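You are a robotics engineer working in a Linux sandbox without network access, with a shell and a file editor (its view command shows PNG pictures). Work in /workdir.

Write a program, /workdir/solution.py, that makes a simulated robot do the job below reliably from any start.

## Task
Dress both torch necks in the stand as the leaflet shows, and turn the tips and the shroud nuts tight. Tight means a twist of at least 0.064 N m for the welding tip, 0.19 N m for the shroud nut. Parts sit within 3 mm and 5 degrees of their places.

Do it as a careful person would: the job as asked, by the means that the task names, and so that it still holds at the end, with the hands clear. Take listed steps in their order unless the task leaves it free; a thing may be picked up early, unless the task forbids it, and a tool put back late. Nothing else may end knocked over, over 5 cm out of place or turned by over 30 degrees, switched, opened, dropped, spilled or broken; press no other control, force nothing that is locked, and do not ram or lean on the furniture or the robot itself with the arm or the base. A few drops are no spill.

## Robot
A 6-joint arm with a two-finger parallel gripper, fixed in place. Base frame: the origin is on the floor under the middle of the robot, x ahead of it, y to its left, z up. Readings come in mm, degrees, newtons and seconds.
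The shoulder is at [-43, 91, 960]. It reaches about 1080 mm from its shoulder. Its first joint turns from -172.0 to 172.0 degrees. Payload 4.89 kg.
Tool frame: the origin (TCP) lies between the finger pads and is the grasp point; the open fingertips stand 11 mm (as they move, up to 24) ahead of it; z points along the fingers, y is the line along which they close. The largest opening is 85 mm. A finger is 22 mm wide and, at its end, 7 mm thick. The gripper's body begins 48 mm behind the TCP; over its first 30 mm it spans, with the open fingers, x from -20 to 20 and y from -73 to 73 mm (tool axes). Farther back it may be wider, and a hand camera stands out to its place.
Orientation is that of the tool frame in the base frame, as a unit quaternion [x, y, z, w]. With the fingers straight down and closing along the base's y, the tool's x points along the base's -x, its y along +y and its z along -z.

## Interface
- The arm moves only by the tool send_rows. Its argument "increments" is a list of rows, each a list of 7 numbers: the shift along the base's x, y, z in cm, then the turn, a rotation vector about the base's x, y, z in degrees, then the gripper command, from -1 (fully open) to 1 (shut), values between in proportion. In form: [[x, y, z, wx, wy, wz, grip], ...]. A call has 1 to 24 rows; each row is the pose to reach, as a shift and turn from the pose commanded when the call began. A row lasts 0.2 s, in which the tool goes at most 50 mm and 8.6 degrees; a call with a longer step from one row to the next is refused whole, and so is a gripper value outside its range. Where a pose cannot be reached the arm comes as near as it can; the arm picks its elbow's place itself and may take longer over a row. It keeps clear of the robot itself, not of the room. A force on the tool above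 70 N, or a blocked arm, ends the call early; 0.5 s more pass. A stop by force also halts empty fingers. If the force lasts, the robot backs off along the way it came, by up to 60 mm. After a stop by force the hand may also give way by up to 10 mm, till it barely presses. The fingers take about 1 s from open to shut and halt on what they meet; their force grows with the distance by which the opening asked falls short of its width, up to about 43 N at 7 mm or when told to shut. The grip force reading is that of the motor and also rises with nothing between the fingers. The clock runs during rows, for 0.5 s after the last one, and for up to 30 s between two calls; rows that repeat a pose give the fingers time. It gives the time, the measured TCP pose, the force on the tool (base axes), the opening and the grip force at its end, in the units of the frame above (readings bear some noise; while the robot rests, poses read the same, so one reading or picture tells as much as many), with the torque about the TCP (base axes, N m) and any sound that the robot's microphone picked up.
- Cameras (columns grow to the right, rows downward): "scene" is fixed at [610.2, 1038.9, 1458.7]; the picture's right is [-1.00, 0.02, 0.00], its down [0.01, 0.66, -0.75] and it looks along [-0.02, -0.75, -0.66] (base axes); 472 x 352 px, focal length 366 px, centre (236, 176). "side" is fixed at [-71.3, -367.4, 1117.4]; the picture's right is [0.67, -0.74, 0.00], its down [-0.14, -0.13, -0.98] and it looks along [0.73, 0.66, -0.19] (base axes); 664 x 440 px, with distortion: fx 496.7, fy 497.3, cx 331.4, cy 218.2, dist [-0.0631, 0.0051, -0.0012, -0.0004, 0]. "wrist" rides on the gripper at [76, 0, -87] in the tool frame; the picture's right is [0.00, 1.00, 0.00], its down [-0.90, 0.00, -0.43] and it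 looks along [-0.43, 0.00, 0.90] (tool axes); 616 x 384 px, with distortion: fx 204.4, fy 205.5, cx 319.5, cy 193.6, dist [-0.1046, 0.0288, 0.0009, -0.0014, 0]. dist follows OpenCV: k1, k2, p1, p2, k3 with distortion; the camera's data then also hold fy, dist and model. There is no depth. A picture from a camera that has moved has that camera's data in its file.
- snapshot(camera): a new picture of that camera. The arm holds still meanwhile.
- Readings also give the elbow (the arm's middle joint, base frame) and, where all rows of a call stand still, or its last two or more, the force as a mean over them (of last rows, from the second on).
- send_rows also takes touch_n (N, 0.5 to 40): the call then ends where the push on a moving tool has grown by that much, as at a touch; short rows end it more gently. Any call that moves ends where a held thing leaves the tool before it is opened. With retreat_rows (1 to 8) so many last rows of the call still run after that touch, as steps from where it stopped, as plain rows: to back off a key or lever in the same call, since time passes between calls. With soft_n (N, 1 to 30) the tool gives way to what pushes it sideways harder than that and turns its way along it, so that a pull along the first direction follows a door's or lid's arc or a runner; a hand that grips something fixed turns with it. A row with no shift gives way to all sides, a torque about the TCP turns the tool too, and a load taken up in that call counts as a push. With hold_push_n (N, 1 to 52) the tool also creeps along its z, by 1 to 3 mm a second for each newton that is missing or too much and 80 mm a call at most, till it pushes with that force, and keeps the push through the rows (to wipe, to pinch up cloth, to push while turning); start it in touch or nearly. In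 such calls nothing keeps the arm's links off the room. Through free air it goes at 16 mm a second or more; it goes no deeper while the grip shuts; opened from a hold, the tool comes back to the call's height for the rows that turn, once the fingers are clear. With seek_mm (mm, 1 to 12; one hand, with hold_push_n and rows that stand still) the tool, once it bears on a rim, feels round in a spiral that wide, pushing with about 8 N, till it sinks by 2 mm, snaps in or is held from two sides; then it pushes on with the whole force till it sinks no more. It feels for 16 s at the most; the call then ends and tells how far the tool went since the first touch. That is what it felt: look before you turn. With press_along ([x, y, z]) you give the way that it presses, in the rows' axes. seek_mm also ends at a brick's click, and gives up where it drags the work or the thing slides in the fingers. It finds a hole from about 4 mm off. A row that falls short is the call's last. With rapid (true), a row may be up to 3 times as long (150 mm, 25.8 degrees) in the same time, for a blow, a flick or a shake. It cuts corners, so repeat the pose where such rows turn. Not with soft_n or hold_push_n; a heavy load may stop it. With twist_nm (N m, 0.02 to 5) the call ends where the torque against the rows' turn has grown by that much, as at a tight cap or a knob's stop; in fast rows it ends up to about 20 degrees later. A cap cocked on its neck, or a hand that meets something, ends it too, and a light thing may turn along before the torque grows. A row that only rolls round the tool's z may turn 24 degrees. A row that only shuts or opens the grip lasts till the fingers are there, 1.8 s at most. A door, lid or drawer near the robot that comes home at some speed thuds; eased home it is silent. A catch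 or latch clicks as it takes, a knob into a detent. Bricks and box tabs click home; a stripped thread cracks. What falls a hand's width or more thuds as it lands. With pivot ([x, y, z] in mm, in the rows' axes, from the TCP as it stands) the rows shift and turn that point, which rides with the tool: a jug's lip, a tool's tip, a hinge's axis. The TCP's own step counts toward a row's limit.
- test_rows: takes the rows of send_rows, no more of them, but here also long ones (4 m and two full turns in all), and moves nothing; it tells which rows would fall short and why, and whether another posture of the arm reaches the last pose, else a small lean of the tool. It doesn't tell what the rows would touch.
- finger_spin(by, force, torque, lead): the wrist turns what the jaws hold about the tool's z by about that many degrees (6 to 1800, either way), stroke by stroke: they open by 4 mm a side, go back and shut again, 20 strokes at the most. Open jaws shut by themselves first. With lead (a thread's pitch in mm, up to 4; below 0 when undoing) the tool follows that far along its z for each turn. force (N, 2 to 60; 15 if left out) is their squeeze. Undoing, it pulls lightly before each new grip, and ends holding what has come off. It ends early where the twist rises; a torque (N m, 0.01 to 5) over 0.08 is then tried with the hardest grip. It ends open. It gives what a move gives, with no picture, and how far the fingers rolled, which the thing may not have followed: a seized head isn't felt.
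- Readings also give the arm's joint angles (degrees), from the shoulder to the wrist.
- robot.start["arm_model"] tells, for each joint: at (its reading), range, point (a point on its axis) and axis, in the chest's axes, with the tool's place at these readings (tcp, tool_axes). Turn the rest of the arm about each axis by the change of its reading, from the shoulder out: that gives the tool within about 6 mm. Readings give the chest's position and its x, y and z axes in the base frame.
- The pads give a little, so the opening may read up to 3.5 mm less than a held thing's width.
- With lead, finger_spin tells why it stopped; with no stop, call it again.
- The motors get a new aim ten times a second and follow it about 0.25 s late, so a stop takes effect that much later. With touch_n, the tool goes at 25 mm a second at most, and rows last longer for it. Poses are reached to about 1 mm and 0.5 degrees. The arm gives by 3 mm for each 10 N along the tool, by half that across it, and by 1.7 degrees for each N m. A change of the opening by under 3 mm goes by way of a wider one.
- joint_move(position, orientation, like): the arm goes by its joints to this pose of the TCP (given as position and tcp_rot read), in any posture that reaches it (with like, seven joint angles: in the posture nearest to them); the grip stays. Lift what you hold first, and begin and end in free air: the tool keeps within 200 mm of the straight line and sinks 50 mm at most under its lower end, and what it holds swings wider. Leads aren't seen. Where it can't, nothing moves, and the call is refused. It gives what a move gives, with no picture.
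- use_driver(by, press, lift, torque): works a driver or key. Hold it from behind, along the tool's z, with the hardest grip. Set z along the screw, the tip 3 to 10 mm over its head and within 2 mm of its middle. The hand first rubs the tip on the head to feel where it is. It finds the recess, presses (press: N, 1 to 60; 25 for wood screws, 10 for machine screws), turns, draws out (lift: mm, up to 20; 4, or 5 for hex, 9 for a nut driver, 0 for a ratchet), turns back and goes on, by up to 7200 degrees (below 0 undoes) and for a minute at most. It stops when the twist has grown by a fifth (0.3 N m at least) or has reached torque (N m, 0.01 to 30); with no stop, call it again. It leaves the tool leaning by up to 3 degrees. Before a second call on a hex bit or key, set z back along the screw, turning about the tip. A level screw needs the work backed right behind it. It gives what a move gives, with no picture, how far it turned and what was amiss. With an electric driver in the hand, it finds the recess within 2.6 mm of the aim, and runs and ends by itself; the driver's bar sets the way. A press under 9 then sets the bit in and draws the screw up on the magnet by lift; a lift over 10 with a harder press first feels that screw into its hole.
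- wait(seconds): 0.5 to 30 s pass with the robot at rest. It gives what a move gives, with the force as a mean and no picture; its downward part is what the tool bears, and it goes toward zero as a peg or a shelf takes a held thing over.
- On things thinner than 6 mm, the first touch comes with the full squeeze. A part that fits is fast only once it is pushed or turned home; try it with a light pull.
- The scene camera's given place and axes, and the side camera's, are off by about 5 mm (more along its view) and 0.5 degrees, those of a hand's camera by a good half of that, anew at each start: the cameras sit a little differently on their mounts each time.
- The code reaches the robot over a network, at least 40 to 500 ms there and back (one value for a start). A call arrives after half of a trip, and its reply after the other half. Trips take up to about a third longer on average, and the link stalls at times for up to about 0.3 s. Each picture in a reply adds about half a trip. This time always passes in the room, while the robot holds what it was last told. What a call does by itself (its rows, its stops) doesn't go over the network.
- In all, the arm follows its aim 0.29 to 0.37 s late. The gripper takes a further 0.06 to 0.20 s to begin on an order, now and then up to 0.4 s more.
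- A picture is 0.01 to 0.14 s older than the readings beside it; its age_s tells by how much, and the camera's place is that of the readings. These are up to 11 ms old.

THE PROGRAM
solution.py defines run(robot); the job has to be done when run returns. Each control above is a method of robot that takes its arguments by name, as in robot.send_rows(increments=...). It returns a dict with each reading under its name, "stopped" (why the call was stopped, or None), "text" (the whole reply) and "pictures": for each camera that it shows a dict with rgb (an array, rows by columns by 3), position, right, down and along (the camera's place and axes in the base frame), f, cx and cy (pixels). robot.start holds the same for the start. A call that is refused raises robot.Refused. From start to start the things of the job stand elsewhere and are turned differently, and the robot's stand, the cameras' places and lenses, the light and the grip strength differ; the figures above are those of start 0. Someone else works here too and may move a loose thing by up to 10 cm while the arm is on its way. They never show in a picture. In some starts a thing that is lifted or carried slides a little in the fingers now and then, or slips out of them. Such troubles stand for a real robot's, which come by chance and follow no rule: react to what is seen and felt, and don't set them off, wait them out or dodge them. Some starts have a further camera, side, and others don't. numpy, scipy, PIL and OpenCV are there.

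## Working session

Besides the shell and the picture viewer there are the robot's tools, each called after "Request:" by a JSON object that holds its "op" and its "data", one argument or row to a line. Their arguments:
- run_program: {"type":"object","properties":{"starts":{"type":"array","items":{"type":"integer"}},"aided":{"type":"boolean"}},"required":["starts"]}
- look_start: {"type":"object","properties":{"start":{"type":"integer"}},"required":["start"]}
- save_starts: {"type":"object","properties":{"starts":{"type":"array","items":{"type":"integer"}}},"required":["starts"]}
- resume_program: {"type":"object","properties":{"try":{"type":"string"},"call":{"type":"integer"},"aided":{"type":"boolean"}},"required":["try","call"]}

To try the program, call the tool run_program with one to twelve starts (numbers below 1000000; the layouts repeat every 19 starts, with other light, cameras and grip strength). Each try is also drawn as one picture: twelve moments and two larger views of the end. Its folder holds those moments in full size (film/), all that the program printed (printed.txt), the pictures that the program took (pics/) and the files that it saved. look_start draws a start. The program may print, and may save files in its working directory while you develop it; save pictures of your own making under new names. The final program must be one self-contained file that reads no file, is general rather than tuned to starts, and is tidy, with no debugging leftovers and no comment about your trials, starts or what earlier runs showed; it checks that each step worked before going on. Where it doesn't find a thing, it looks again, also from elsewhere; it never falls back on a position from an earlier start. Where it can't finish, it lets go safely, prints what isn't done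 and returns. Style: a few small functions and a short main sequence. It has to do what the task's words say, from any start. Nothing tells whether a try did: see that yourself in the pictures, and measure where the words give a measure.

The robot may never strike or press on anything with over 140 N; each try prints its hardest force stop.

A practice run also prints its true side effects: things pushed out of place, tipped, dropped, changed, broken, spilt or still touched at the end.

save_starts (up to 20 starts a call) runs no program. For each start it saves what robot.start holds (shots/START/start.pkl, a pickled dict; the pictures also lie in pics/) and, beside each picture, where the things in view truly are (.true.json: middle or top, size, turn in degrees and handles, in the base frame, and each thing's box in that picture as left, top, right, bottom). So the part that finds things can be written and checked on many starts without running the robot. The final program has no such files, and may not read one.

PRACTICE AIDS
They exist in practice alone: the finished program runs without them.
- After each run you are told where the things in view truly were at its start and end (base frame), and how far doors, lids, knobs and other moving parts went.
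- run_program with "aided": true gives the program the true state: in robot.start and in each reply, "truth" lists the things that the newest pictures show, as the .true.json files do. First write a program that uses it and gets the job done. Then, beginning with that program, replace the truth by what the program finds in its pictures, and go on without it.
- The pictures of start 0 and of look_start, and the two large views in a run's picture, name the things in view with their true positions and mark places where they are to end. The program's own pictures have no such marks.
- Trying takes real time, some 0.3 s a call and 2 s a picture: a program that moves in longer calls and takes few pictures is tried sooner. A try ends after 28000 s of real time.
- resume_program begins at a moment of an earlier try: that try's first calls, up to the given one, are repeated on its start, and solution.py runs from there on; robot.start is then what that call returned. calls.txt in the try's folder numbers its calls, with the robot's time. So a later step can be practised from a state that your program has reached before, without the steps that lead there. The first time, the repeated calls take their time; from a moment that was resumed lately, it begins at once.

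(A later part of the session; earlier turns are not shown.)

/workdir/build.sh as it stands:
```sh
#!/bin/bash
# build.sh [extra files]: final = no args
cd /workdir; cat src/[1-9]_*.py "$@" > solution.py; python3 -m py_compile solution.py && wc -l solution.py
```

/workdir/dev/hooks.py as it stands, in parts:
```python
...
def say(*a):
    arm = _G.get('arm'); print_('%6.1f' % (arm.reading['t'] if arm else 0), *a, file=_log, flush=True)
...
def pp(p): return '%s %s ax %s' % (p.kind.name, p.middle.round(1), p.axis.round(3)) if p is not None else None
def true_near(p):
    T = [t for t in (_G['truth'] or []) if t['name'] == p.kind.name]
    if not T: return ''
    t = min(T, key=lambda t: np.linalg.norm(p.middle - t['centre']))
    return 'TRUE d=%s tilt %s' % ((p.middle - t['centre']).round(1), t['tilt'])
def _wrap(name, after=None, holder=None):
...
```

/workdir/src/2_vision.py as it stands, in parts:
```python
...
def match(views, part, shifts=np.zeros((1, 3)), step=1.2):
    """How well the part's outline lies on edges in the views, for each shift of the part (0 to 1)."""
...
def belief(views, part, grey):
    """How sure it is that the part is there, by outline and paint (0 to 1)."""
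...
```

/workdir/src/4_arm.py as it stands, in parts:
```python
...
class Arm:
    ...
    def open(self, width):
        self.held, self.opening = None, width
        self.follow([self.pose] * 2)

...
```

```bash
cd /workdir && cat src/5_plan.py src/6_look.py src/7_steps.py; cat dev/hooks.py dev/off.py
```

```text
# ---------------------------------------------------------------- choosing a grip

def hand_rotations(part, lean):
    """All the ways round a part in which the fingers close across it and lean from its axis by an angle."""
    across = square_to(part.axis) if part.across is None else part.across
    for spin in range(0, 360, 15 if part.across is None else 60):
        y = turn(part.axis, spin).apply(across)
        z = turn(y, lean).apply(-part.axis)
        if z[2] < -0.3 and abs(y[2]) < 0.3:
            yield Rot.from_matrix(np.array([np.cross(y, z), y, z]).T)


def lean_of(held):
    return np.degrees(np.arctan2(held.axis[0], -held.axis[2]))


def grip_pose(part, rotation, floor):
    """The hand's pose with the pads' ends on the part, raised so far that they stay off the floor."""
    kind = part.kind
    pad = [-7 * rotation.inv().apply(UP)[0], 0, fingertip(kind.width) - 4.5]
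    pose = Pose(part.at(kind.hold) - rotation.apply(pad), rotation)
    return pose.shifted(UP * max(0, floor + 1.5 - lowest(pose, hand_boxes(kind.width)[:1])))


def free_poses(arm, bench, options, cloud, width):
    """Of (cost, pose) options, the poses that the arm reaches and that stay clear, easy and roomy ones first."""
    now, boxes = joints(arm.pose, arm.base), hand_boxes(width)
    options = [(cost + 0.03 * abs(joints(pose, arm.base)[5] - now[5]), pose) for cost, pose in options]
    ranked = [(cost + crowding, margin, pose) for cost, pose in options for margin, crowding in ((12, 0), (6, 12), (3, 35), (1, 80))]
    for _, margin, pose in sorted(ranked, key=lambda option: option[0]):
        if (all(arm_line(pose.shifted(UP * rise), arm.base) is not None for rise in (0, HOVER + 10))
                and lowest(pose, boxes) > bench.height and arm.overlap(pose, cloud, bench.height, boxes, margin) <= 0):
            yield pose


def set_down_pose(arm, bench, held, goals, cloud):
    """The hand's pose that brings the held part to one of the goals, or None."""
    options = [(0, Pose(goal.foot - rotation.apply(held.foot), rotation))
               for goal in goals for rotation in hand_rotations(goal, lean_of(held))]
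    return next(free_poses(arm, bench, options, cloud, held.kind.width + OPENING), None)


def plan(arm, bench, part, goals, goal_cloud):
    """The hand's poses for taking a part and for setting it down at one of the goals."""
    swing = np.degrees(np.arccos(np.clip(part.axis @ goals[0].axis, -1, 1)))
    easiest = 5 * round(max(swing / 2, 180 - 45 if part.axis[2] < -0.7 else 0) / 5)
    ends = [part] + ([part.moved(0, turn(UP, 180))] if part.symmetric and swing > 45 else [])
    options = {}
    for end in ends:
        floor = end.surface()[:, 2].min()
        for lean in np.unique(np.outer([-1, 1], easiest + np.arange(-20, 41, 10 if easiest else 5))):
            for rotation in hand_rotations(end, lean):
                pose = grip_pose(end, rotation, floor)
                options[id(pose)] = abs(abs(lean) - easiest), pose, end
    for pick in free_poses(arm, bench, [option[:2] for option in options.values()], bench.obstacles([part]), part.kind.width + OPENING):
        held = options[id(pick)][2].carried(pick.inverse())
        put = set_down_pose(arm, bench, held, goals, goal_cloud)
        if put:
            return Grip(pick, held, put)
    raise Trouble(f'there is no room to grip the {part.kind.name}')


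# ---------------------------------------------------------------- looking about

def sweep(arm, bench, radius, distance):
    """Views along an arc over the bench."""
    bearings = list(range(-60, 61, 20))
    bearings = bearings[::-1] if arm.pose.position[1] > 0 else bearings
    centre = np.r_[arm.base[:2], bench.height]
    return [arm.look_at(centre + radius * heading(bearing), distance, 90, bench) for bearing in bearings]


def views_round(arm, bench, point, distance):
    """Views of a point from three sides."""
    rolls = (-130, -10, 110) if joints(arm.pose, arm.base)[5] < 0 else (110, -10, -130)
    return [arm.look_at(point, distance, roll, bench) for roll in rolls]


def fit_necks(views, necks, height_doubt):
    """Fits the necks' places, their common height and the camera's mount to the views."""
    freedom = np.zeros((11, 18))
    freedom[range(4), [0, 1, 6, 7]] = 10
    freedom[4, [2, 8]] = height_doubt
    freedom[5:, 12:] = np.diag([4, 4, 4, 0.5, 0.5, 0.5])
    return fit(views, necks, freedom, slack=12)


def measure_necks(arm, bench, far_views):
    """Measures the necks from many sides and by touch, and with them how the camera sits on its mount."""
    views = [view for neck in bench.necks for view in views_round(arm, bench, neck.foot, 65)]
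    necks = fit_necks(views, bench.necks, 0.01)
    if abs(np.linalg.norm(necks[0].foot - necks[1].foot) - NECK_SPACING) > 4 or min(match(views, neck) for neck in necks) < LIKELY:
        return False
    over = Pose(necks[1].at(fingertip(0) + 20), arm.pose.rotation)
    arm.shut()
    arm.settle(over)
    touched = not arm.rise_to(over.position[2] - 40, step=2, touch_n=3)
    top = arm.measured.position[2] - fingertip(0)
    arm.rise_to(over.position[2] + 20)
    if touched:
        views = [view.remount(views[0].mount) for view in views + best_views(far_views, necks[0].foot, 2)]
        bench.necks = fit_necks(views, [Part(NECK, [*neck.foot[:2], top]) for neck in necks], 0.01)
        bench.height, arm.mount = top - NECK_HEIGHT, views[0].mount
    return touched


def survey(arm, bench):
    """Finds the stand and then everything round it."""
    views = []
    for radius in (740, 600, 820):
        views += sweep(arm, bench, radius, 340)
        bench.find_grey(views)
        if bench.find_necks(views):
            bench.find_leaflet(views)
            if measure_necks(arm, bench, views):
                break
    else:
        raise Trouble('the stand is nowhere to be seen')
    for view in views:
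        view.remount(arm.mount)
    bench.find_top(views, arm.base)
    bench.find_leaflet(views)
    bench.find_holder(views)
    bench.loose = bench.in_holder(LINER) + bench.in_holder(TIP)
    for kind in bench.missing():
        for sure, part in bench.search(kind, views, fallen=False):
            if sure > SURE:
                bench.add(part)
    if bench.missing():
        look_again(arm, bench, bench.stand[0])


def inspect(arm, bench, guess):
    """Looks at a likely part from close by, to see whether it is one and how it rests."""
    views = views_round(arm, bench, guess.middle, 85)
    ways = [guess] + bench.resting(guess.kind, guess.middle[:2], fallen=True)
    tries = sorted((best_pose(views, [way], 12, 2) for way in ways), key=lambda way: -match(views, way)[0])[:5]
    tries = [refit(views, way, [(2, 0, 0), (0, 2, 0), UP * 0.5], [(0.5, 0, 0), (0, 0.5, 0), UP * 5]) for way in tries]
    part = max(tries, key=lambda way: match(views, way)[0])
    if belief(views, part, bench.grey) > LIKELY:
        bench.add(part)


def look_again(arm, bench, place):
    """Sees which parts have moved and looks for all that are missing: round a place, then everywhere."""
    place = np.r_[place[:2], bench.height]
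    arm.open(85)
    for look in (lambda: views_round(arm, bench, place, 220), lambda: sweep(arm, bench, 820, 300), lambda: sweep(arm, bench, 560, 260)):
        views = look()
        for part in list(bench.loose):
            near = [view for view in best_views(views, part.middle, 3) if unit(view.eye - part.middle)[2] > 0.75]
            if near and match(near, part, grid([-2, 0, 2], [-2, 0, 2], [0])).max() < 0.18 and part.sunk < 0:
                bench.loose.remove(part)
        for kind in bench.missing():
            guesses = [pair for pair in bench.search(kind, views, fallen=True) if pair[0] > 0.15]
            guesses.sort(key=lambda pair: np.linalg.norm(pair[1].middle - place) / 1500 - pair[0])
            tried = []
            for _, guess in guesses:
                fresh = all(np.linalg.norm(guess.middle - other) > 15 for other in tried)
                if fresh and len(tried) < 3 and kind in bench.missing() and bench.is_free(guess.middle[:2], 4):
                    tried.append(guess.middle)
                    inspect(arm, bench, guess)
        if not bench.missing():
            return


# ---------------------------------------------------------------- handling a part

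def take(arm, bench, part, goals, goal_cloud):
    """Looks at a part from close by, grips it and lifts it."""
    kind = part.kind
    arm.open(kind.width + OPENING)
    arm.travel(plan(arm, bench, part, goals, goal_cloud).pick.shifted(UP * HOVER), bench)
    views = [arm.look()]
    bench.loose.remove(part)
    part = refit(views, best_pose(views, [part], 9, 1), [(2, 0, 0), (0, 2, 0)], [UP * 3])
    if belief(views, part, bench.grey) < 0.1:
        raise Trouble(f'the {kind.name} is no longer where it was', part.middle)
    grip = plan(arm, bench, part, goals, goal_cloud)
    hover = grip.pick.shifted(UP * HOVER)
    if (hover.rotation * arm.pose.rotation.inv()).magnitude() > 0.1:
        arm.travel(hover, bench)
    arm.settle(hover)
    if arm.rise_to(grip.pick.position[2] + 3, step=5, touch_n=8):
        arm.settle(grip.pick)
        if abs(arm.shut() - kind.width) < 3:
            arm.held = grip.held
            arm.rise_to(hover.position[2], step=6)
            return grip
        arm.open(kind.width + OPENING)
    arm.rise_to(hover.position[2], step=10)
    raise Trouble(f'the fingers missed the {kind.name}', part.middle)


def measure_held(arm):
    """Sees whether the part has slid in the fingers."""
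    view = arm.look()
    view.clear = view.frame
    x, y, z = view.pose.rotation.as_matrix().T
    part = arm.held.carried(view.pose)
    seen = refit([view], part, [x, 3 * z], [y], slack=8)
    if np.linalg.norm(view.project(seen.middle) - view.project(part.middle)) > 1.5:
        arm.held = seen.carried(view.pose.inverse())


def enter(arm, mouth):
    """Feels the held part's foot into or over the mouth. `mouth` is the hand's pose with the foot right at it."""
    side = np.cross(mouth.rotation.apply([0, 1, 0]), UP)
    for offset in (0, 1.3, -1.3, 2.6, -2.6, 3.9, -3.9):
        over = mouth.shifted(side * offset + UP * 3)
        arm.settle(over)
        arm.rest()
        weight = arm.force[2]
        arm.settle(over.shifted(UP * -6))
        arm.rest()
        if arm.force[2] - weight < 5.5:
            return over
        arm.settle(over)
    raise Trouble(f"the {arm.held.kind.name} doesn't go onto the neck")


def insert(arm, bench, neck, grip):
    """Carries the held part over the neck and lowers it as far as the hand has room."""
    kind = grip.held.kind
    stack = np.vstack([part.surface(2) for part in bench.stack(neck)])
    seat = neck.at(kind.seat)
    over = grip.put.shifted(UP * (stack[:, 2].max() + 10 - seat[2]))
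    arm.travel(over, bench)
    arm.settle(over)
    measure_held(arm)
    rotation = over.rotation * turn([0, 1, 0], lean_of(arm.held) - lean_of(grip.held))
    put = Pose(seat - rotation.apply(arm.held.foot), rotation)
    depth = put.position[2] + max(hand_overlap(stack, put, hand_boxes(kind.width), 1.5) + 1.2, -0.5)
    line = enter(arm, put.shifted(UP * (kind.mouth - kind.seat)))
    for _ in range(3):
        if arm.pose.position[2] < depth + 1.5 or arm.rise_to(depth, step=3, touch_n=8):
            break
        arm.settle(line.shifted(UP * (arm.measured.position[2] - line.position[2])))


def let_go(arm):
    arm.open(arm.held.kind.width + OPENING)
    arm.rise_to(arm.pose.position[2] + HOVER, step=8)


def twist(arm):
    """The torque with which the hand turns clockwise (N m), as a mean of several readings."""
    moments = []
    for _ in range(6):
        arm.rest()
        moments.append(arm.reading['moment'][2])
    return np.mean(moments)


def screw(arm, bench, neck, kind):
    """Runs a threaded part down and turns it tight."""
    thread = kind.thread
    stack = np.vstack([part.surface(2) for part in bench.stack(neck)])
    rotation = turn(UP, arm.bearing(neck.foot) + 100) * DOWN
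    poses = [grip_pose(Part(kind, neck.at(kind.seat - down)), rotation, 0) for down in (0, thread.depth)]
    start, end = (pose.shifted(UP * max(hand_overlap(stack, pose, hand_boxes(kind.width), 1.5) + 1.2, 0)) for pose in poses)
    lead = thread.pitch * (start.position[2] - end.position[2]) / thread.depth
    if not (arm.held and abs(lean_of(arm.held)) < 2):
        if arm.held:
            let_go(arm)
        arm.travel(start.shifted(UP * HOVER), bench)
        arm.settle(start.shifted(UP * HOVER))
        arm.rise_to(start.position[2] + 3, step=5, touch_n=8)
        arm.settle(start)
    arm.held = None
    for _ in range(3):
        options = {'lead': lead} if lead > 0.5 else {}
        arm.note(arm.robot.finger_spin(by=900, force=15, torque=0.6 * thread.twist, **options))
        if 'twist' in arm.reading['text'].split('stopped')[-1]:
            break
    arm.pose = arm.measured
    arm.open(kind.width + OPENING)
    arm.settle(end)
    arm.shut()
    for _ in range(10):
        arm.follow([Pose(arm.pose.position, turn(UP, -angle) * arm.pose.rotation) for angle in range(1, 21)], twist_nm=0.7 * thread.twist)
        if twist(arm) > thread.twist:
            break
    else:
        raise Trouble(f"the {kind.name} doesn't come tight")
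    arm.open(kind.width + OPENING)
    arm.rise_to(arm.pose.position[2] + HOVER, step=8)


def height_on_neck(arm, bench, neck, kind):
    """How far over its seat the part sits on the neck; None where it isn't there."""
    views = [arm.look()]
    seat = Part(kind, neck.at(kind.seat - (kind.thread.depth if kind.thread else 0)))
    rises = np.arange(-2, 30, 0.5)
    beliefs = [belief(views, seat.moved(UP * rise), bench.grey) for rise in rises]
    return rises[np.argmax(beliefs)], max(beliefs)


def fit_part(arm, bench, kind, neck):
    """Puts one part of a kind on a neck, trying again after a mishap."""
    goal = Part(kind, neck.at(kind.seat))
    for _ in range(8):
        try:
            parts = [part for part in bench.loose if part.kind is kind]
            if not parts:
                raise Trouble(f'no {kind.name} is in sight', bench.stand[0])
            part = min(parts, key=lambda part: np.linalg.norm(part.middle - goal.middle))
            grip = take(arm, bench, part, [goal], bench.obstacles(bench.stack(neck)))
            insert(arm, bench, neck, grip)
            if kind.thread:
                screw(arm, bench, neck, kind)
            else:
                let_go(arm)
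            height_on_neck(arm, bench, neck, kind)
            bench.placed.append(goal.moved(-UP * (kind.thread.depth if kind.thread else 0)))
            return
        except Trouble as trouble:
            print(f'Trouble: {trouble}.')
            if trouble.place is None:
                raise
            look_again(arm, bench, trouble.place)
    raise Trouble(f'the {kind.name} could not be fitted')


def run(robot):
    arm, bench = Arm(robot), Bench()
    survey(arm, bench)
    for kind in STEPS:
        for neck in bench.necks:
            fit_part(arm, bench, kind, neck)
    arm.rise_to(arm.pose.position[2] + 40)


# ======== dev hooks
import time as _t, pickle as _pk, traceback as _tb, functools as _ft
np.set_printoptions(suppress=True, linewidth=200, precision=2)
_log = open('log.txt', 'w'); _G = {'views': [], 'tag': [], 'truth': None, 't0': _t.time()}
def say(*a):
    arm = _G.get('arm'); print_('%6.1f' % (arm.reading['t'] if arm else 0), *a, file=_log, flush=True)
print_ = print
def print(*a): say('PRINT', *a)
def pp(p): return '%s %s ax %s' % (p.kind.name, p.middle.round(1), p.axis.round(3)) if p is not None else None
def true_near(p):
    T = [t for t in (_G['truth'] or []) if t['name'] == p.kind.name]
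    if not T: return ''
    t = min(T, key=lambda t: np.linalg.norm(p.middle - t['centre']))
    return 'TRUE d=%s tilt %s' % ((p.middle - t['centre']).round(1), t['tilt'])
def _wrap(name, after=None, holder=None):
    g = globals() if holder is None else None
    f = g[name] if g else getattr(holder, name)
    @_ft.wraps(f)
    def w(*a, **k):
        _G['tag'].append(name)
        try:
            r = f(*a, **k)
            if after: after(r, *a, **k)
            return r
        finally: _G['tag'].pop()
    if g: g[name] = w
    else: setattr(holder, name, w)
class _Robot:
    def __init__(s, robot): s.r = robot; s.start = robot.start
    def __getattr__(s, n):
        def f(**k):
            r = getattr(s.r, n)(**k)
            if n == 'snapshot': _G['truth'] = r.get('truth'); _G['pic'] = r['pictures'][k['camera']]; return r
            ex = [l for l in r['text'].split('\n') if not l.startswith(('t:', 'position', 'tcp_rot', 'contact_f', 'moment', 'grip_w', 'grasp_f', 'joint', 'elbow', 'chest', 'mean f', 'truth'))]
            print_(r['t'], '/'.join(_G['tag'][-2:]), n, len(k.get('increments', [])), {a: b for a, b in k.items() if a not in ('increments', 'like', 'orientation', 'position')}, np.round(k.get('position', []), 1), r['position'], 'F', r.get('mean force', r['contact_force']), 'M', r['moment'], 'w', r['grip_width'], 'j6', r['joint angles'][6], '|'.join(ex)[:200], file=_G['calls'], flush=True)
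            if ex and n != 'finger_spin' and 'as much as was asked' not in r['text']: say('   REPLY', '/'.join(_G['tag']), '|'.join(ex)[:160])
            if n == 'finger_spin': say('   spin', '|'.join(ex)[:160])
            return r
        return f
_G['calls'] = open('moves.txt', 'w')
def _looked(v, arm):
    d = dict(_G['pic']); d['rgb'] = cv2.imencode('.png', d['rgb'][..., ::-1])[1].tobytes(); h = arm.held
    _G['views'].append(dict(pic=d, p=v.pose.position, q=v.pose.rotation.as_quat(), w=arm.reading['grip_width'], mount=arm.mount, tag=list(_G['tag']), t=arm.reading['t'], truth=_G['truth'],
        held=None if h is None else (h.kind.name, h.foot, h.axis), job=_G.get('job')))
    _pk.dump(_G['views'][-1], _G['vf']); _G['vf'].flush()
_G['vf'] = open('views.pk', 'wb')
_wrap('look', _looked, Arm); _wrap('travel', None, Arm)
_wrap('measure_necks', lambda r, arm, b, v: say('necks', r, b.necks[0].foot, b.necks[1].foot, np.linalg.norm(b.necks[0].foot - b.necks[1].foot).round(2), 'mount', arm.mount))
_wrap('survey', lambda r, arm, b: say('survey: missing', [k.name for k in b.missing()], 'holder', b.holder, 'leaflet', b.leaflet, *['\n      ' + pp(p) for p in b.loose]))
_wrap('search', lambda r, b, kind, views, fallen: say('search', kind.name, fallen, [(round(float(s), 2), p.middle.round().tolist(), round(float(p.axis[2]), 1)) for s, p in r[:4]]), Bench)
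_wrap('add', lambda r, b, p: _G['tag'][0] != 'survey' and say('add', pp(p), true_near(p)), Bench)
_wrap('plan', lambda g, arm, b, p, *a: say(' plan', pp(p), true_near(p), 'lean %.0f' % lean_of(g.held), 'roll %.0f %.0f' % (joints(g.pick, arm.base)[5], joints(g.put, arm.base)[5])))
_wrap('belief', lambda r, views, p, grey: _G['tag'][-2] in ('take', 'inspect') and say('  belief %.2f' % r, pp(p), true_near(p)))
_wrap('refit', lambda r, views, p, *a, **k: _G['tag'][-2] == 'measure_held' and say('  held', views[0].pose.rotation.inv().apply(r.middle - p.middle), 'px %.1f' % np.linalg.norm(views[0].project(r.middle) - views[0].project(p.middle)), 'match %.2f' % match(views, r)[0], 'planned vs', true_near(p)))
_wrap('enter', lambda r, arm, mouth: say('  entered', (r.position - mouth.position)[:2], 'F', arm.force))
_wrap('insert', lambda r, arm, *a: say('  lowered', arm.measured.position, 'F', arm.force))
_wrap('twist', lambda r, arm: say('   twist %.3f' % r, 'j6', arm.reading['joint angles'][6], 'w', arm.reading['grip_width']))
_wrap('height_on_neck', lambda r, arm, b, neck, kind: say('  on neck', r, true_near(Part(kind, neck.at(kind.seat - (kind.thread.depth if kind.thread else 0))))))
for _n in ('take', 'measure_held', 'screw', 'inspect', 'look_again', 'sweep'): _wrap(_n)
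_fit_part = fit_part
def fit_part(arm, bench, kind, neck):
    _G['job'] = (kind.name, neck.foot); say('##', kind.name, 'real %.0f' % (_t.time() - _G['t0'])); return _fit_part(arm, bench, kind, neck)
_init = Arm.__init__
def _init2(s, robot): _init(s, robot); _G['arm'] = s
Arm.__init__ = _init2
_run = run
def run(robot):
    try: _run(_Robot(robot)); say('END real %.0f' % (_t.time() - _G['t0']))
    except Exception: say('EXC', _tb.format_exc())
"offline harness"
import glob,json,sys,os,numpy as np,cv2
src=''.join(open(f).read() for f in sorted(glob.glob('/workdir/src/[1-9]_*.py')))
exec(compile(src,'src','exec'))
np.set_printoptions(suppress=True,linewidth=170,precision=2)
CAM=np.array([[0,1,0],[-0.9,0,-0.43],[-0.43,0,0.9]]); CAM=Rot.from_matrix(CAM).as_matrix()
def lv(path,width=85,mount=np.zeros(6)):
    path=path.replace('.png',''); c=json.load(open(path+'.json')); c['rgb']=cv2.imread(path+'.png')[...,::-1].copy()
    A=np.array([c['right'],c['down'],c['along']]); R=Rot.from_matrix(A.T@CAM); p=np.array(c['position'])-R.apply([76,0,-87])
    v=View(c,Pose(p,R),width,np.array(mount,float)); v.p,v.R,v.raw,v.name=p,R,c['rgb'],os.path.basename(path); return v
def crop(v,parts,half=40,s=4,at=None,col=(0,255,0)):
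    c=np.round(v.project(parts[0].middle if at is None else at)).astype(int)
    M=np.array([[s,0,-(c[0]-half)*s],[0,s,-(c[1]-half)*s]],float)
    im=cv2.warpAffine(v.raw,M,(2*half*s,2*half*s),flags=cv2.INTER_CUBIC)
    for p in parts:
        for uv in v.project(p.outline(v.eye,2.0)[0]):
            cv2.circle(im,tuple(np.round((uv*s+M[:,2])*4).astype(int).tolist()),2,col,-1,cv2.LINE_AA,2)
    cv2.putText(im,v.name[:3],(3,14),0,0.5,(255,255,0),1)
    return im
def sheet(ims,cols,out='/tmp/a.png'):
    ims=list(ims)
    while len(ims)%cols: ims.append(np.zeros_like(ims[0]))
    cv2.imwrite(out,np.vstack([np.hstack(ims[i:i+cols]) for i in range(0,len(ims),cols)])[...,::-1])
import pickle
K={k.name:k for k in STEPS}
def load(run,mount=None):
    f=open(f'/workdir/runs/{run}/views.pk','rb'); D=[]
    while True:
        try: D.append(pickle.load(f))
        except Exception: break
    V=[]
    for i,d in enumerate(D):
        c=dict(d['pic']); c['rgb']=cv2.imdecode(np.frombuffer(c['rgb'],np.uint8),1)[...,::-1].copy()
        v=View(c,Pose(d['p'],Rot.from_quat(d['q'])),d['w'],D[-1]['mount'] if mount is None else mount); v.raw,v.name,v.d=c['rgb'],'%03d'%i,d; v.tag='/'.join(d['tag'][:-1]); V.append(v)
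    return V
```

```bash
cd /workdir; ls runs dev
```

```text
dev:
cam.py
col.py
exp_base.py
hooks.py
lay.py
m1.py
m2.py
m3.py
mont.py
off.py
sv.py
t1.py
t10.py
t11.py
t12.py
t13.py
t14.py
t15.py
t2.py
t3.py
t4.py
t5.py
t6.py
t7.py
t8.py
t9.py
vis.py

runs:
002_start1
003_start0
004_start0
005_start0
006_start0
007_start0
008_start0
009_start0
010_start0
010_start19
011_start20
011_start21
011_start22
011_start23
011_start24
011_start25
011_start26
011_start30
011_start32
011_start33
011_start36
011_start37
012_start40
012_start41
012_start42
012_start43
012_start44
012_start45
012_start46
012_start47
012_start48
012_start50
012_start51
012_start52
013_start40
013_start42
013_start43
013_start44
013_start45
013_start46
013_start47
013_start48
013_start50
013_start51
014_start41
014_start42
014_start47
015_start0
015_start42
015_start63
015_start71
```

View /workdir/start0/pics/000_side.png

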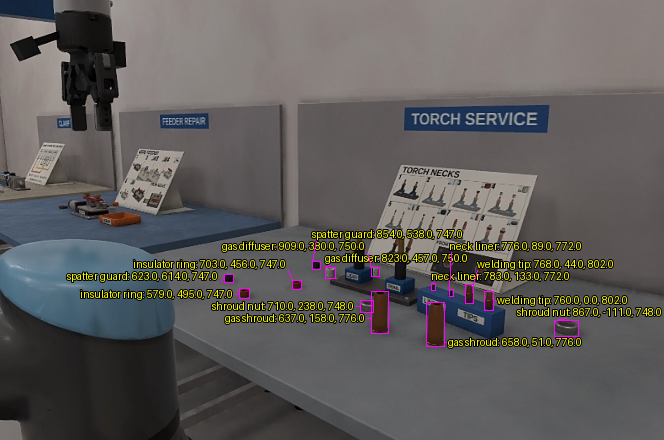

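```bash
cd /workdir && python3 - <<'E'
import re
p='src/7_steps.py'; s=open(p).read()
s=s.replace("""    if belief(views, part, bench.grey) < 0.1:
        raise""","""    if (match(views, part)[0] < 0.3) if part.sunk > 0 else (belief(views, part, bench.grey) < 0.1):
        raise""")
open(p,'w').write(s)
p='dev/hooks.py'; s=open(p).read()
s=s.replace("_wrap('refit',","_wrap('match', lambda r, views, p, *a: _G['tag'][-2:-1] == ['take'] and say('  match %.2f' % r[0], pp(p), true_near(p)))\n_wrap('refit',")
open(p,'w').write(s)
E
./build.sh dev/hooks.py
```

```text
1124 solution.py
```

Request:
{"op": "run_program", "data": {
  "starts": [0,42,63],
  "aided": true
}}

```text
start 0: the program ran to its end; ended at 571 s after 282 calls; force stops 0; side effects: tn tip0 is still touched; picture: runs/016_start0/film.png
truly, at the start (base frame, mm): neck liner middle [783.0, 133.0, 772.0], turned -100.0 degrees; insulator ring middle [703.0, 456.0, 747.0], turned -88.0 degrees; gas diffuser middle [823.0, 457.0, 750.0], turned 125.0 degrees; spatter guard middle [623.0, 614.0, 747.0], turned 158.0 degrees; gas shroud middle [658.0, 51.0, 776.0], turned 113.0 degrees; neck liner middle [776.0, 89.0, 772.0], turned -100.0 degrees; insulator ring middle [579.0, 495.0, 747.0], turned -117.0 degrees; gas diffuser middle [909.0, 380.0, 750.0], turned -148.0 degrees; spatter guard middle [854.0, 538.0, 747.0], turned -115.0 degrees; gas shroud middle [637.0, 158.0, 776.0], turned 102.0 degrees; welding tip middle [768.0, 44.0, 802.0], turned -10.0 degrees; shroud nut middle [710.0, 238.0, 748.0], turned -173.0 degrees; welding tip middle [760.0, 0.0, 802.0], turned -10.0 degrees; shroud nut middle [867.0, -111.0, 748.0], turned -176.0 degrees
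truly, at the end (base frame, mm): neck liner middle [820.0, 360.0, 840.0], turned -106.0 degrees; insulator ring middle [820.0, 360.0, 847.0], turned -102.0 degrees; gas diffuser middle [820.0, 240.0, 864.0], turned 109.0 degrees; spatter guard middle [623.0, 614.0, 747.0], turned 158.0 degrees; gas shroud middle [658.0, 51.0, 776.0], turned 113.0 degrees; neck liner middle [820.0, 240.0, 840.0], turned -90.0 degrees; insulator ring middle [820.0, 240.0, 847.0], turned -147.0 degrees; gas diffuser middle [820.0, 359.0, 864.0], turned -148.0 degrees; spatter guard middle [854.0, 538.0, 747.0], turned -115.0 degrees; gas shroud middle [637.0, 158.0, 776.0], turned 102.0 degrees; welding tip middle [820.0, 360.0, 890.0], turned 15.0 degrees; shroud nut middle [710.0, 238.0, 748.0], turned -173.0 degrees; welding tip middle [760.0, 0.0, 802.0], turned -10.0 degrees; shroud nut middle [867.0, -111.0, 748.0], turned -176.0 degrees; leaflet middle [1088.0, 273.0, 873.0], turned -95.0 degrees; tip holder middle [772.0, 67.0, 764.0], turned -100.0 degrees

start 42: the program ran to its end; ended at 571 s after 284 calls; force stops 0; side effects: tn tip0 is still touched; picture: runs/016_start42/film.png
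truly, at the start (base frame, mm): neck liner middle [839.0, 235.0, 772.0], turned -107.0 degrees; insulator ring middle [623.0, 449.0, 747.0], turned -6.0 degrees; gas diffuser middle [762.0, 702.0, 750.0], turned -89.0 degrees; spatter guard middle [760.0, 623.0, 747.0], turned 5.0 degrees; gas shroud middle [531.0, 76.0, 776.0], turned -42.0 degrees; neck liner middle [826.0, 192.0, 772.0], turned -107.0 degrees; insulator ring middle [525.0, 532.0, 747.0], turned 108.0 degrees; gas diffuser middle [751.0, 552.0, 750.0], turned -110.0 degrees; spatter guard middle [564.0, 604.0, 747.0], turned -112.0 degrees; gas shroud middle [638.0, -4.0, 776.0], turned 81.0 degrees; welding tip middle [813.0, 149.0, 802.0], turned -17.0 degrees; shroud nut middle [660.0, 248.0, 748.0], turned -114.0 degrees; welding tip middle [800.0, 106.0, 802.0], turned -17.0 degrees; shroud nut middle [807.0, 18.0, 748.0], turned 131.0 degrees
truly, at the end (base frame, mm): neck liner middle [720.0, 460.0, 840.0], turned -89.0 degrees; insulator ring middle [720.0, 460.0, 847.0], turned -6.0 degrees; gas diffuser middle [720.0, 340.0, 864.0], turned -104.0 degrees; spatter guard middle [760.0, 623.0, 747.0], turned 5.0 degrees; gas shroud middle [531.0, 76.0, 776.0], turned -42.0 degrees; neck liner middle [720.0, 340.0, 840.0], turned -84.0 degrees; insulator ring middle [720.0, 340.0, 847.0], turned 93.0 degrees; gas diffuser middle [720.0, 460.0, 864.0], turned -96.0 degrees; spatter guard middle [564.0, 604.0, 747.0], turned -112.0 degrees; gas shroud middle [638.0, -4.0, 776.0], turned 81.0 degrees; welding tip middle [720.0, 460.0, 890.0], turned 0.0 degrees; shroud nut middle [660.0, 248.0, 748.0], turned -114.0 degrees; welding tip middle [800.0, 106.0, 802.0], turned -17.0 degrees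; shroud nut middle [807.0, 18.0, 748.0], turned 131.0 degrees; leaflet middle [997.0, 382.0, 873.0], turned -90.0 degrees; tip holder middle [819.0, 170.0, 764.0], turned -107.0 degrees

start 63: the program ran to its end; ended at 3593 s after 1483 calls; force stops 0; side effects: tn diffuser1 is still touched; picture: runs/016_start63/film.png
truly, at the start (base frame, mm): insulator ring middle [755.0, 402.0, 747.0], turned -114.0 degrees; gas diffuser middle [547.0, 274.0, 750.0], turned -152.0 degrees; spatter guard middle [598.0, 244.0, 747.0], turned 41.0 degrees; gas shroud middle [610.0, -153.0, 776.0], turned -51.0 degrees; insulator ring middle [756.0, 473.0, 747.0], turned -69.0 degrees; gas diffuser middle [582.0, 533.0, 750.0], turned 38.0 degrees; spatter guard middle [539.0, 410.0, 747.0], turned -175.0 degrees; gas shroud middle [626.0, -1.0, 776.0], turned 52.0 degrees; welding tip middle [804.0, 38.0, 802.0], turned -8.0 degrees; shroud nut middle [917.0, -52.0, 748.0], turned 73.0 degrees; welding tip middle [798.0, -7.0, 802.0], turned -8.0 degrees; shroud nut middle [786.0, 331.0, 748.0], turned -116.0 degrees; tip holder middle [808.0, 60.0, 764.0], turned -98.0 degrees
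truly, at the end (base frame, mm): insulator ring middle [720.0, 310.0, 847.0], turned -115.0 degrees; gas diffuser middle [115.0, 115.0, 56.0], turned 21.0 degrees; spatter guard middle [598.0, 244.0, 747.0], turned 41.0 degrees; gas shroud middle [610.0, -153.0, 776.0], turned -51.0 degrees; insulator ring middle [720.0, 190.0, 847.0], turned -84.0 degrees; gas diffuser middle [720.0, 311.0, 864.0], turned -4.0 degrees; spatter guard middle [539.0, 410.0, 747.0], turned -175.0 degrees; gas shroud middle [626.0, -1.0, 776.0], turned 52.0 degrees; welding tip middle [804.0, 38.0, 802.0], turned -8.0 degrees; shroud nut middle [917.0, -52.0, 748.0], turned 73.0 degrees; welding tip middle [798.0, -7.0, 802.0], turned -8.0 degrees; shroud nut middle [786.0, 331.0, 748.0], turned -116.0 degrees; leaflet middle [997.0, 231.0, 873.0], turned -90.0 degrees; tip holder middle [807.0, 60.0, 764.0], turned -98.0 degrees
```

```bash
cd /workdir && sed -n '1,200p' runs/016_start0/log.txt | grep -v '^      [a-z]' | cut -c1-220
```

```text
  94.3 necks True [819.63 359.82 876.23] [819.66 239.69 876.23] 120.13 mount [ 2.57  1.41 -0.18  0.12  0.18  0.16]
  94.3 search shroud nut False [(0.65, [709.0, 238.0, 748.0], 1.0), (0.6, [867.0, -111.0, 748.0], 1.0), (0.37, [852.0, 535.0, 748.0], 1.0), (0.33, [628.0, 610.0, 748.0], 1.0)]
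  94.3 search gas shroud False [(0.6, [637.0, 158.0, 777.0], 1.0), (0.57, [658.0, 50.0, 777.0], 1.0), (0.15, [821.0, 242.0, 820.0], 1.0), (0.15, [821.0, 242.0, 820.0], 1.0)]
  94.3 search insulator ring False [(0.58, [578.0, 494.0, 747.0], 1.0), (0.57, [703.0, 456.0, 747.0], 1.0), (0.05, [632.0, 73.0, 747.0], 1.0), (0.04, [610.0, 153.0, 747.0], 1.0)]
  94.3 search gas diffuser False [(0.45, [909.0, 380.0, 750.0], 1.0), (0.43, [822.0, 457.0, 750.0], 1.0), (0.17, [639.0, 32.0, 750.0], 1.0), (0.14, [888.0, 316.0, 750.0], 1.0)]
  94.3 search spatter guard False [(0.59, [854.0, 538.0, 747.0], 1.0), (0.58, [623.0, 613.0, 747.0], 1.0), (0.27, [923.0, -407.0, 747.0], 1.0), (0.25, [819.0, 352.0, 790.0], 1.0)]
  94.3 survey: missing [] holder (array([771.65,  62.76, 740.23]), array([-0.17, -0.98,  0.  ])) leaflet (array([990.65, 290.76, 740.23]), array([-0.1 , -0.99,  0.  ])) 
  94.3 ## neck liner real 90
 107.7  plan neck liner [783.4 129.2 772.1] ax [0. 0. 1.] TRUE d=[ 0.4 -3.8  0.1] tilt 0 lean 0 roll 120 119
 111.8   match 0.07 neck liner [783.4 129.2 772.1] ax [0. 0. 1.] TRUE d=[ 0.4 -3.8  0.1] tilt 0
 111.8   match 0.58 neck liner [782.7 133.1 772.1] ax [0. 0. 1.] TRUE d=[-0.3  0.1  0.1] tilt 0
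 111.8  plan neck liner [782.7 133.1 772.1] ax [0. 0. 1.] TRUE d=[-0.3  0.1  0.1] tilt 0 lean 0 roll 120 119
 130.3   held [-1.05 -0.   -0.03] px 1.3 match 0.26 planned vs TRUE d=[-0.4 -0.1 -0. ] tilt 0
 135.4   entered [0. 0.] F [-0.13 -0.36 -0.24]
 139.1   lowered [819.2 360.1 901.8] F [ 0.2  0.5 -0.4]
 144.4   on neck (np.float64(8.5), np.float32(0.34706643)) TRUE d=[-0.4 -0.2  0.2] tilt 0
 144.4 ## neck liner real 130
 146.3  plan neck liner [775.6  84.9 772.1] ax [0. 0. 1.] TRUE d=[ 0.6 -4.1  0.1] tilt 0 lean 0 roll 124 112
 152.0   match 0.05 neck liner [775.6  84.9 772.1] ax [0. 0. 1.] TRUE d=[ 0.6 -4.1  0.1] tilt 0
 152.0   match 0.59 neck liner [774.7  89.1 772.1] ax [0. 0. 1.] TRUE d=[-0.3  0.1  0.1] tilt 0
 152.0  plan neck liner [774.7  89.1 772.1] ax [0. 0. 1.] TRUE d=[-0.3  0.1  0.1] tilt 0 lean 0 roll 124 127
 169.5   held [-0.93 -0.    0.65] px 0.7 match 0.30 planned vs TRUE d=[-0.5  0.6 -0.6] tilt 0
 174.6   entered [0. 0.] F [-0.05 -0.13  0.2 ]
 178.2   lowered [819.6 240.1 901.9] F [ 0.4  0.7 -0.6]
 183.4   on neck (np.float64(9.5), np.float32(0.33699515)) TRUE d=[-0.3 -0.3  0.2] tilt 0
 183.4 ## insulator ring real 169
 186.0  plan insulator ring [702.6 455.8 747.2] ax [0. 0. 1.] TRUE d=[-0.4 -0.2  0.2] tilt 0 lean 0 roll 124 134
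 192.5   match 0.03 insulator ring [702.6 455.8 747.2] ax [0. 0. 1.] TRUE d=[-0.4 -0.2  0.2] tilt 0
 192.5   belief 0.61 insulator ring [702.2 456.  747.2] ax [0. 0. 1.] TRUE d=[-0.8 -0.   0.2] tilt 0
 192.5  plan insulator ring [702.2 456.  747.2] ax [0. 0. 1.] TRUE d=[-0.8 -0.   0.2] tilt 0 lean 0 roll 124 119
 209.8   held [-0.69  0.    0.21] px 0.7 match 0.46 planned vs TRUE d=[0.1 0.2 0.4] tilt 0
 214.8   entered [0. 0.] F [-0.24  0.01 -0.01]
 218.1   lowered [819.9 360.2 866.5] F [ 0.3 -0.2  1.5]
 223.4   on neck (np.float64(1.0), np.float32(0.25476977)) TRUE d=[-0.4 -0.2  0.2] tilt 0
 223.4 ## insulator ring real 209
 225.4  plan insulator ring [578.1 494.3 747.2] ax [0. 0. 1.] TRUE d=[-0.9 -0.7  0.2] tilt 0 lean 0 roll 117 112
 231.7   match 0.04 insulator ring [578.1 494.3 747.2] ax [0. 0. 1.] TRUE d=[-0.9 -0.7  0.2] tilt 0
 231.7   belief 0.61 insulator ring [578.  494.8 747.2] ax [0. 0. 1.] TRUE d=[-1.  -0.2  0.2] tilt 0
 231.7  plan insulator ring [578.  494.8 747.2] ax [0. 0. 1.] TRUE d=[-1.  -0.2  0.2] tilt 0 lean 0 roll 117 112
 250.7   held [-1.08 -0.    0.92] px 0.6 match 0.44 planned vs TRUE d=[0.4 0.1 0.9] tilt 0
 255.8   entered [0. 0.] F [ 0.38  0.32 -0.04]
 259.0   lowered [819.7 240.  866.8] F [ 0.  -0.1  1.1]
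 264.4   on neck (np.float64(1.5), np.float32(0.23790933)) TRUE d=[-0.3 -0.3  0.2] tilt 0
 264.4 ## gas diffuser real 245
 266.6  plan gas diffuser [908.6 380.3 750.2] ax [0. 0. 1.] TRUE d=[-0.4  0.3  0.2] tilt 0 lean -5 roll 30 105
 274.1   match 0.14 gas diffuser [908.6 380.3 750.2] ax [0. 0. 1.] TRUE d=[-0.4  0.3  0.2] tilt 0
 274.1   belief 0.62 gas diffuser [909.2 380.  750.2] ax [0. 0. 1.] TRUE d=[ 0.2 -0.   0.2] tilt 0
 274.1  plan gas diffuser [909.2 380.  750.2] ax [0. 0. 1.] TRUE d=[ 0.2 -0.   0.2] tilt 0 lean -5 roll 30 29
 291.3   held [-0.53 -0.    1.07] px 0.3 match 0.38 planned vs TRUE d=[ 0.  -0.4  0.8] tilt 0
 296.6   entered [0. 0.] F [ 0.08 -0.42 -0.03]
 298.8   lowered [819.4 358.9 883. ] F [0.5 0.4 2.5]
 304.0   on neck (np.float64(0.0), np.float32(0.66056734)) TRUE d=[-0.4  0.8  0.2] tilt 0
 304.0 ## gas diffuser real 289
 306.1  plan gas diffuser [822.1 457.3 750.2] ax [0. 0. 1.] TRUE d=[-0.9  0.3  0.2] tilt 0 lean 0 roll 23 22
 311.9   match 0.14 gas diffuser [822.1 457.3 750.2] ax [0. 0. 1.] TRUE d=[-0.9  0.3  0.2] tilt 0
 311.9   belief 0.65 gas diffuser [822.9 457.  750.2] ax [0. 0. 1.] TRUE d=[-0.1  0.   0.2] tilt 0
 311.9  plan gas diffuser [822.9 457.  750.2] ax [0. 0. 1.] TRUE d=[-0.1  0.   0.2] tilt 0 lean 0 roll 23 22
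 331.4   held [-0.63 -0.    0.75] px 0.1 match 0.37 planned vs TRUE d=[-0.4 -0.3  0.9] tilt 0
 336.5   entered [0. 0.] F [0.72 0.33 0.08]
 338.8   lowered [819.7 239.9 882.9] F [0.  0.1 1.2]
 344.2   on neck (np.float64(0.5), np.float32(0.6342194)) TRUE d=[-0.3 -0.3  0.2] tilt 0
 344.2 ## welding tip real 335
 346.5  plan welding tip [767.7  40.6 801.6] ax [0. 0. 1.] TRUE d=[-0.3 -3.4 -0.4] tilt 0 lean 0 roll 58 29
 351.9   match 0.07 welding tip [767.7  40.6 801.6] ax [0. 0. 1.] TRUE d=[-0.3 -3.4 -0.4] tilt 0
 351.9   match 0.46 welding tip [767.7  44.5 801.6] ax [0. 0. 1.] TRUE d=[-0.3  0.5 -0.4] tilt 0
 351.9  plan welding tip [767.7  44.5 801.6] ax [0. 0. 1.] TRUE d=[-0.3  0.5 -0.4] tilt 0 lean 0 roll 57 59
 371.7   held [-0.49  0.    0.61] px 0.1 match 0.31 planned vs TRUE d=[0.5 0.8 0.5] tilt 0
 377.0   entered [0. 0.] F [1.52 1.15 2.92]
 377.0   lowered [820.1 360.3 912.3] F [1.52 1.15 2.92]
 377.0    spin fingers rolled: 900.0|strokes: 6
 431.1    spin fingers rolled: 515.0|strokes: 5|stopped: the twist at the wrist rose to the torque asked for
 485.2    REPLY screw stopped in row 7: the torque grew by the amount asked; the commanded pose is now the measured one
 495.3    twist 0.062 j6 -105.1 w 13.6
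 495.3    REPLY screw stopped in row 2: the torque grew by the amount asked; the commanded pose is now the measured one
 503.7    twist 0.073 j6 -105.2 w 13.6
 503.7    REPLY screw stopped in row 2: the torque grew by the amount asked; the commanded pose is now the measured one
 512.1    twist 0.080 j6 -105.1 w 13.6
 512.1    REPLY screw stopped in row 3: the torque grew by the amount asked; the commanded pose is now the measured one
 520.6    twist 0.083 j6 -105.0 w 13.6
 520.6    REPLY screw stopped in row 3: the torque grew by the amount asked; the commanded pose is now the measured one
 529.1    twist 0.058 j6 -105.0 w 13.6
 529.1    REPLY screw stopped in row 3: the torque grew by the amount asked; the commanded pose is now the measured one
 537.5    twist 0.077 j6 -105.3 w 13.6
 537.5    REPLY screw stopped in row 2: the torque grew by the amount asked; the commanded pose is now the measured one
 545.9    twist 0.065 j6 -105.3 w 13.6
 545.9    REPLY screw stopped in row 2: the torque grew by the amount asked; the commanded pose is now the measured one
 554.3    twist 0.062 j6 -105.4 w 13.6
 554.3    REPLY screw stopped in row 3: the torque grew by the amount asked; the commanded pose is now the measured one
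 562.7    twist 0.090 j6 -105.5 w 13.6
 562.7    REPLY screw stopped in row 3: the torque grew by the amount asked; the commanded pose is now the measured one
 571.2    twist 0.065 j6 -105.5 w 13.6
 571.2 PRINT Trouble: the welding tip doesn't come tight.
 571.2 EXC Traceback (most recent call last):
  File "solution.py", line 1123, in run
    try: _run(_Robot(robot)); say('END real %.0f' % (_t.time() - _G['t0']))
         ~~~~^^^^^^^^^^^^^^^
  File "solution.py", line 1051, in run
    fit_part(arm, bench, kind, neck)
    ~~~~~~~~^^^^^^^^^^^^^^^^^^^^^^^^
  File "solution.py", line 1117, in fit_part
    _G['job'] = (kind.name, neck.foot); say('##', kind.name, 'real %.0f' % (_t.time() - _G['t0'])); return _fit_part(arm, bench, kind, neck)
                                                                                                           ~~~~~~~~~^^^^^^^^^^^^^^^^^^^^^^^^
  File "solution.py", line 1032, in fit_part
    screw(arm, bench, neck, kind)
    ~~~~~^^^^^^^^^^^^^^^^^^^^^^^^
  File "solution.py", line 1076, in w
    r = f(*a, **k)
  File "solution.py", line 1006, in screw
    raise Trouble(f"the {kind.name} doesn't come tight")
<run_path>.Trouble: the welding tip doesn't come tight
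```

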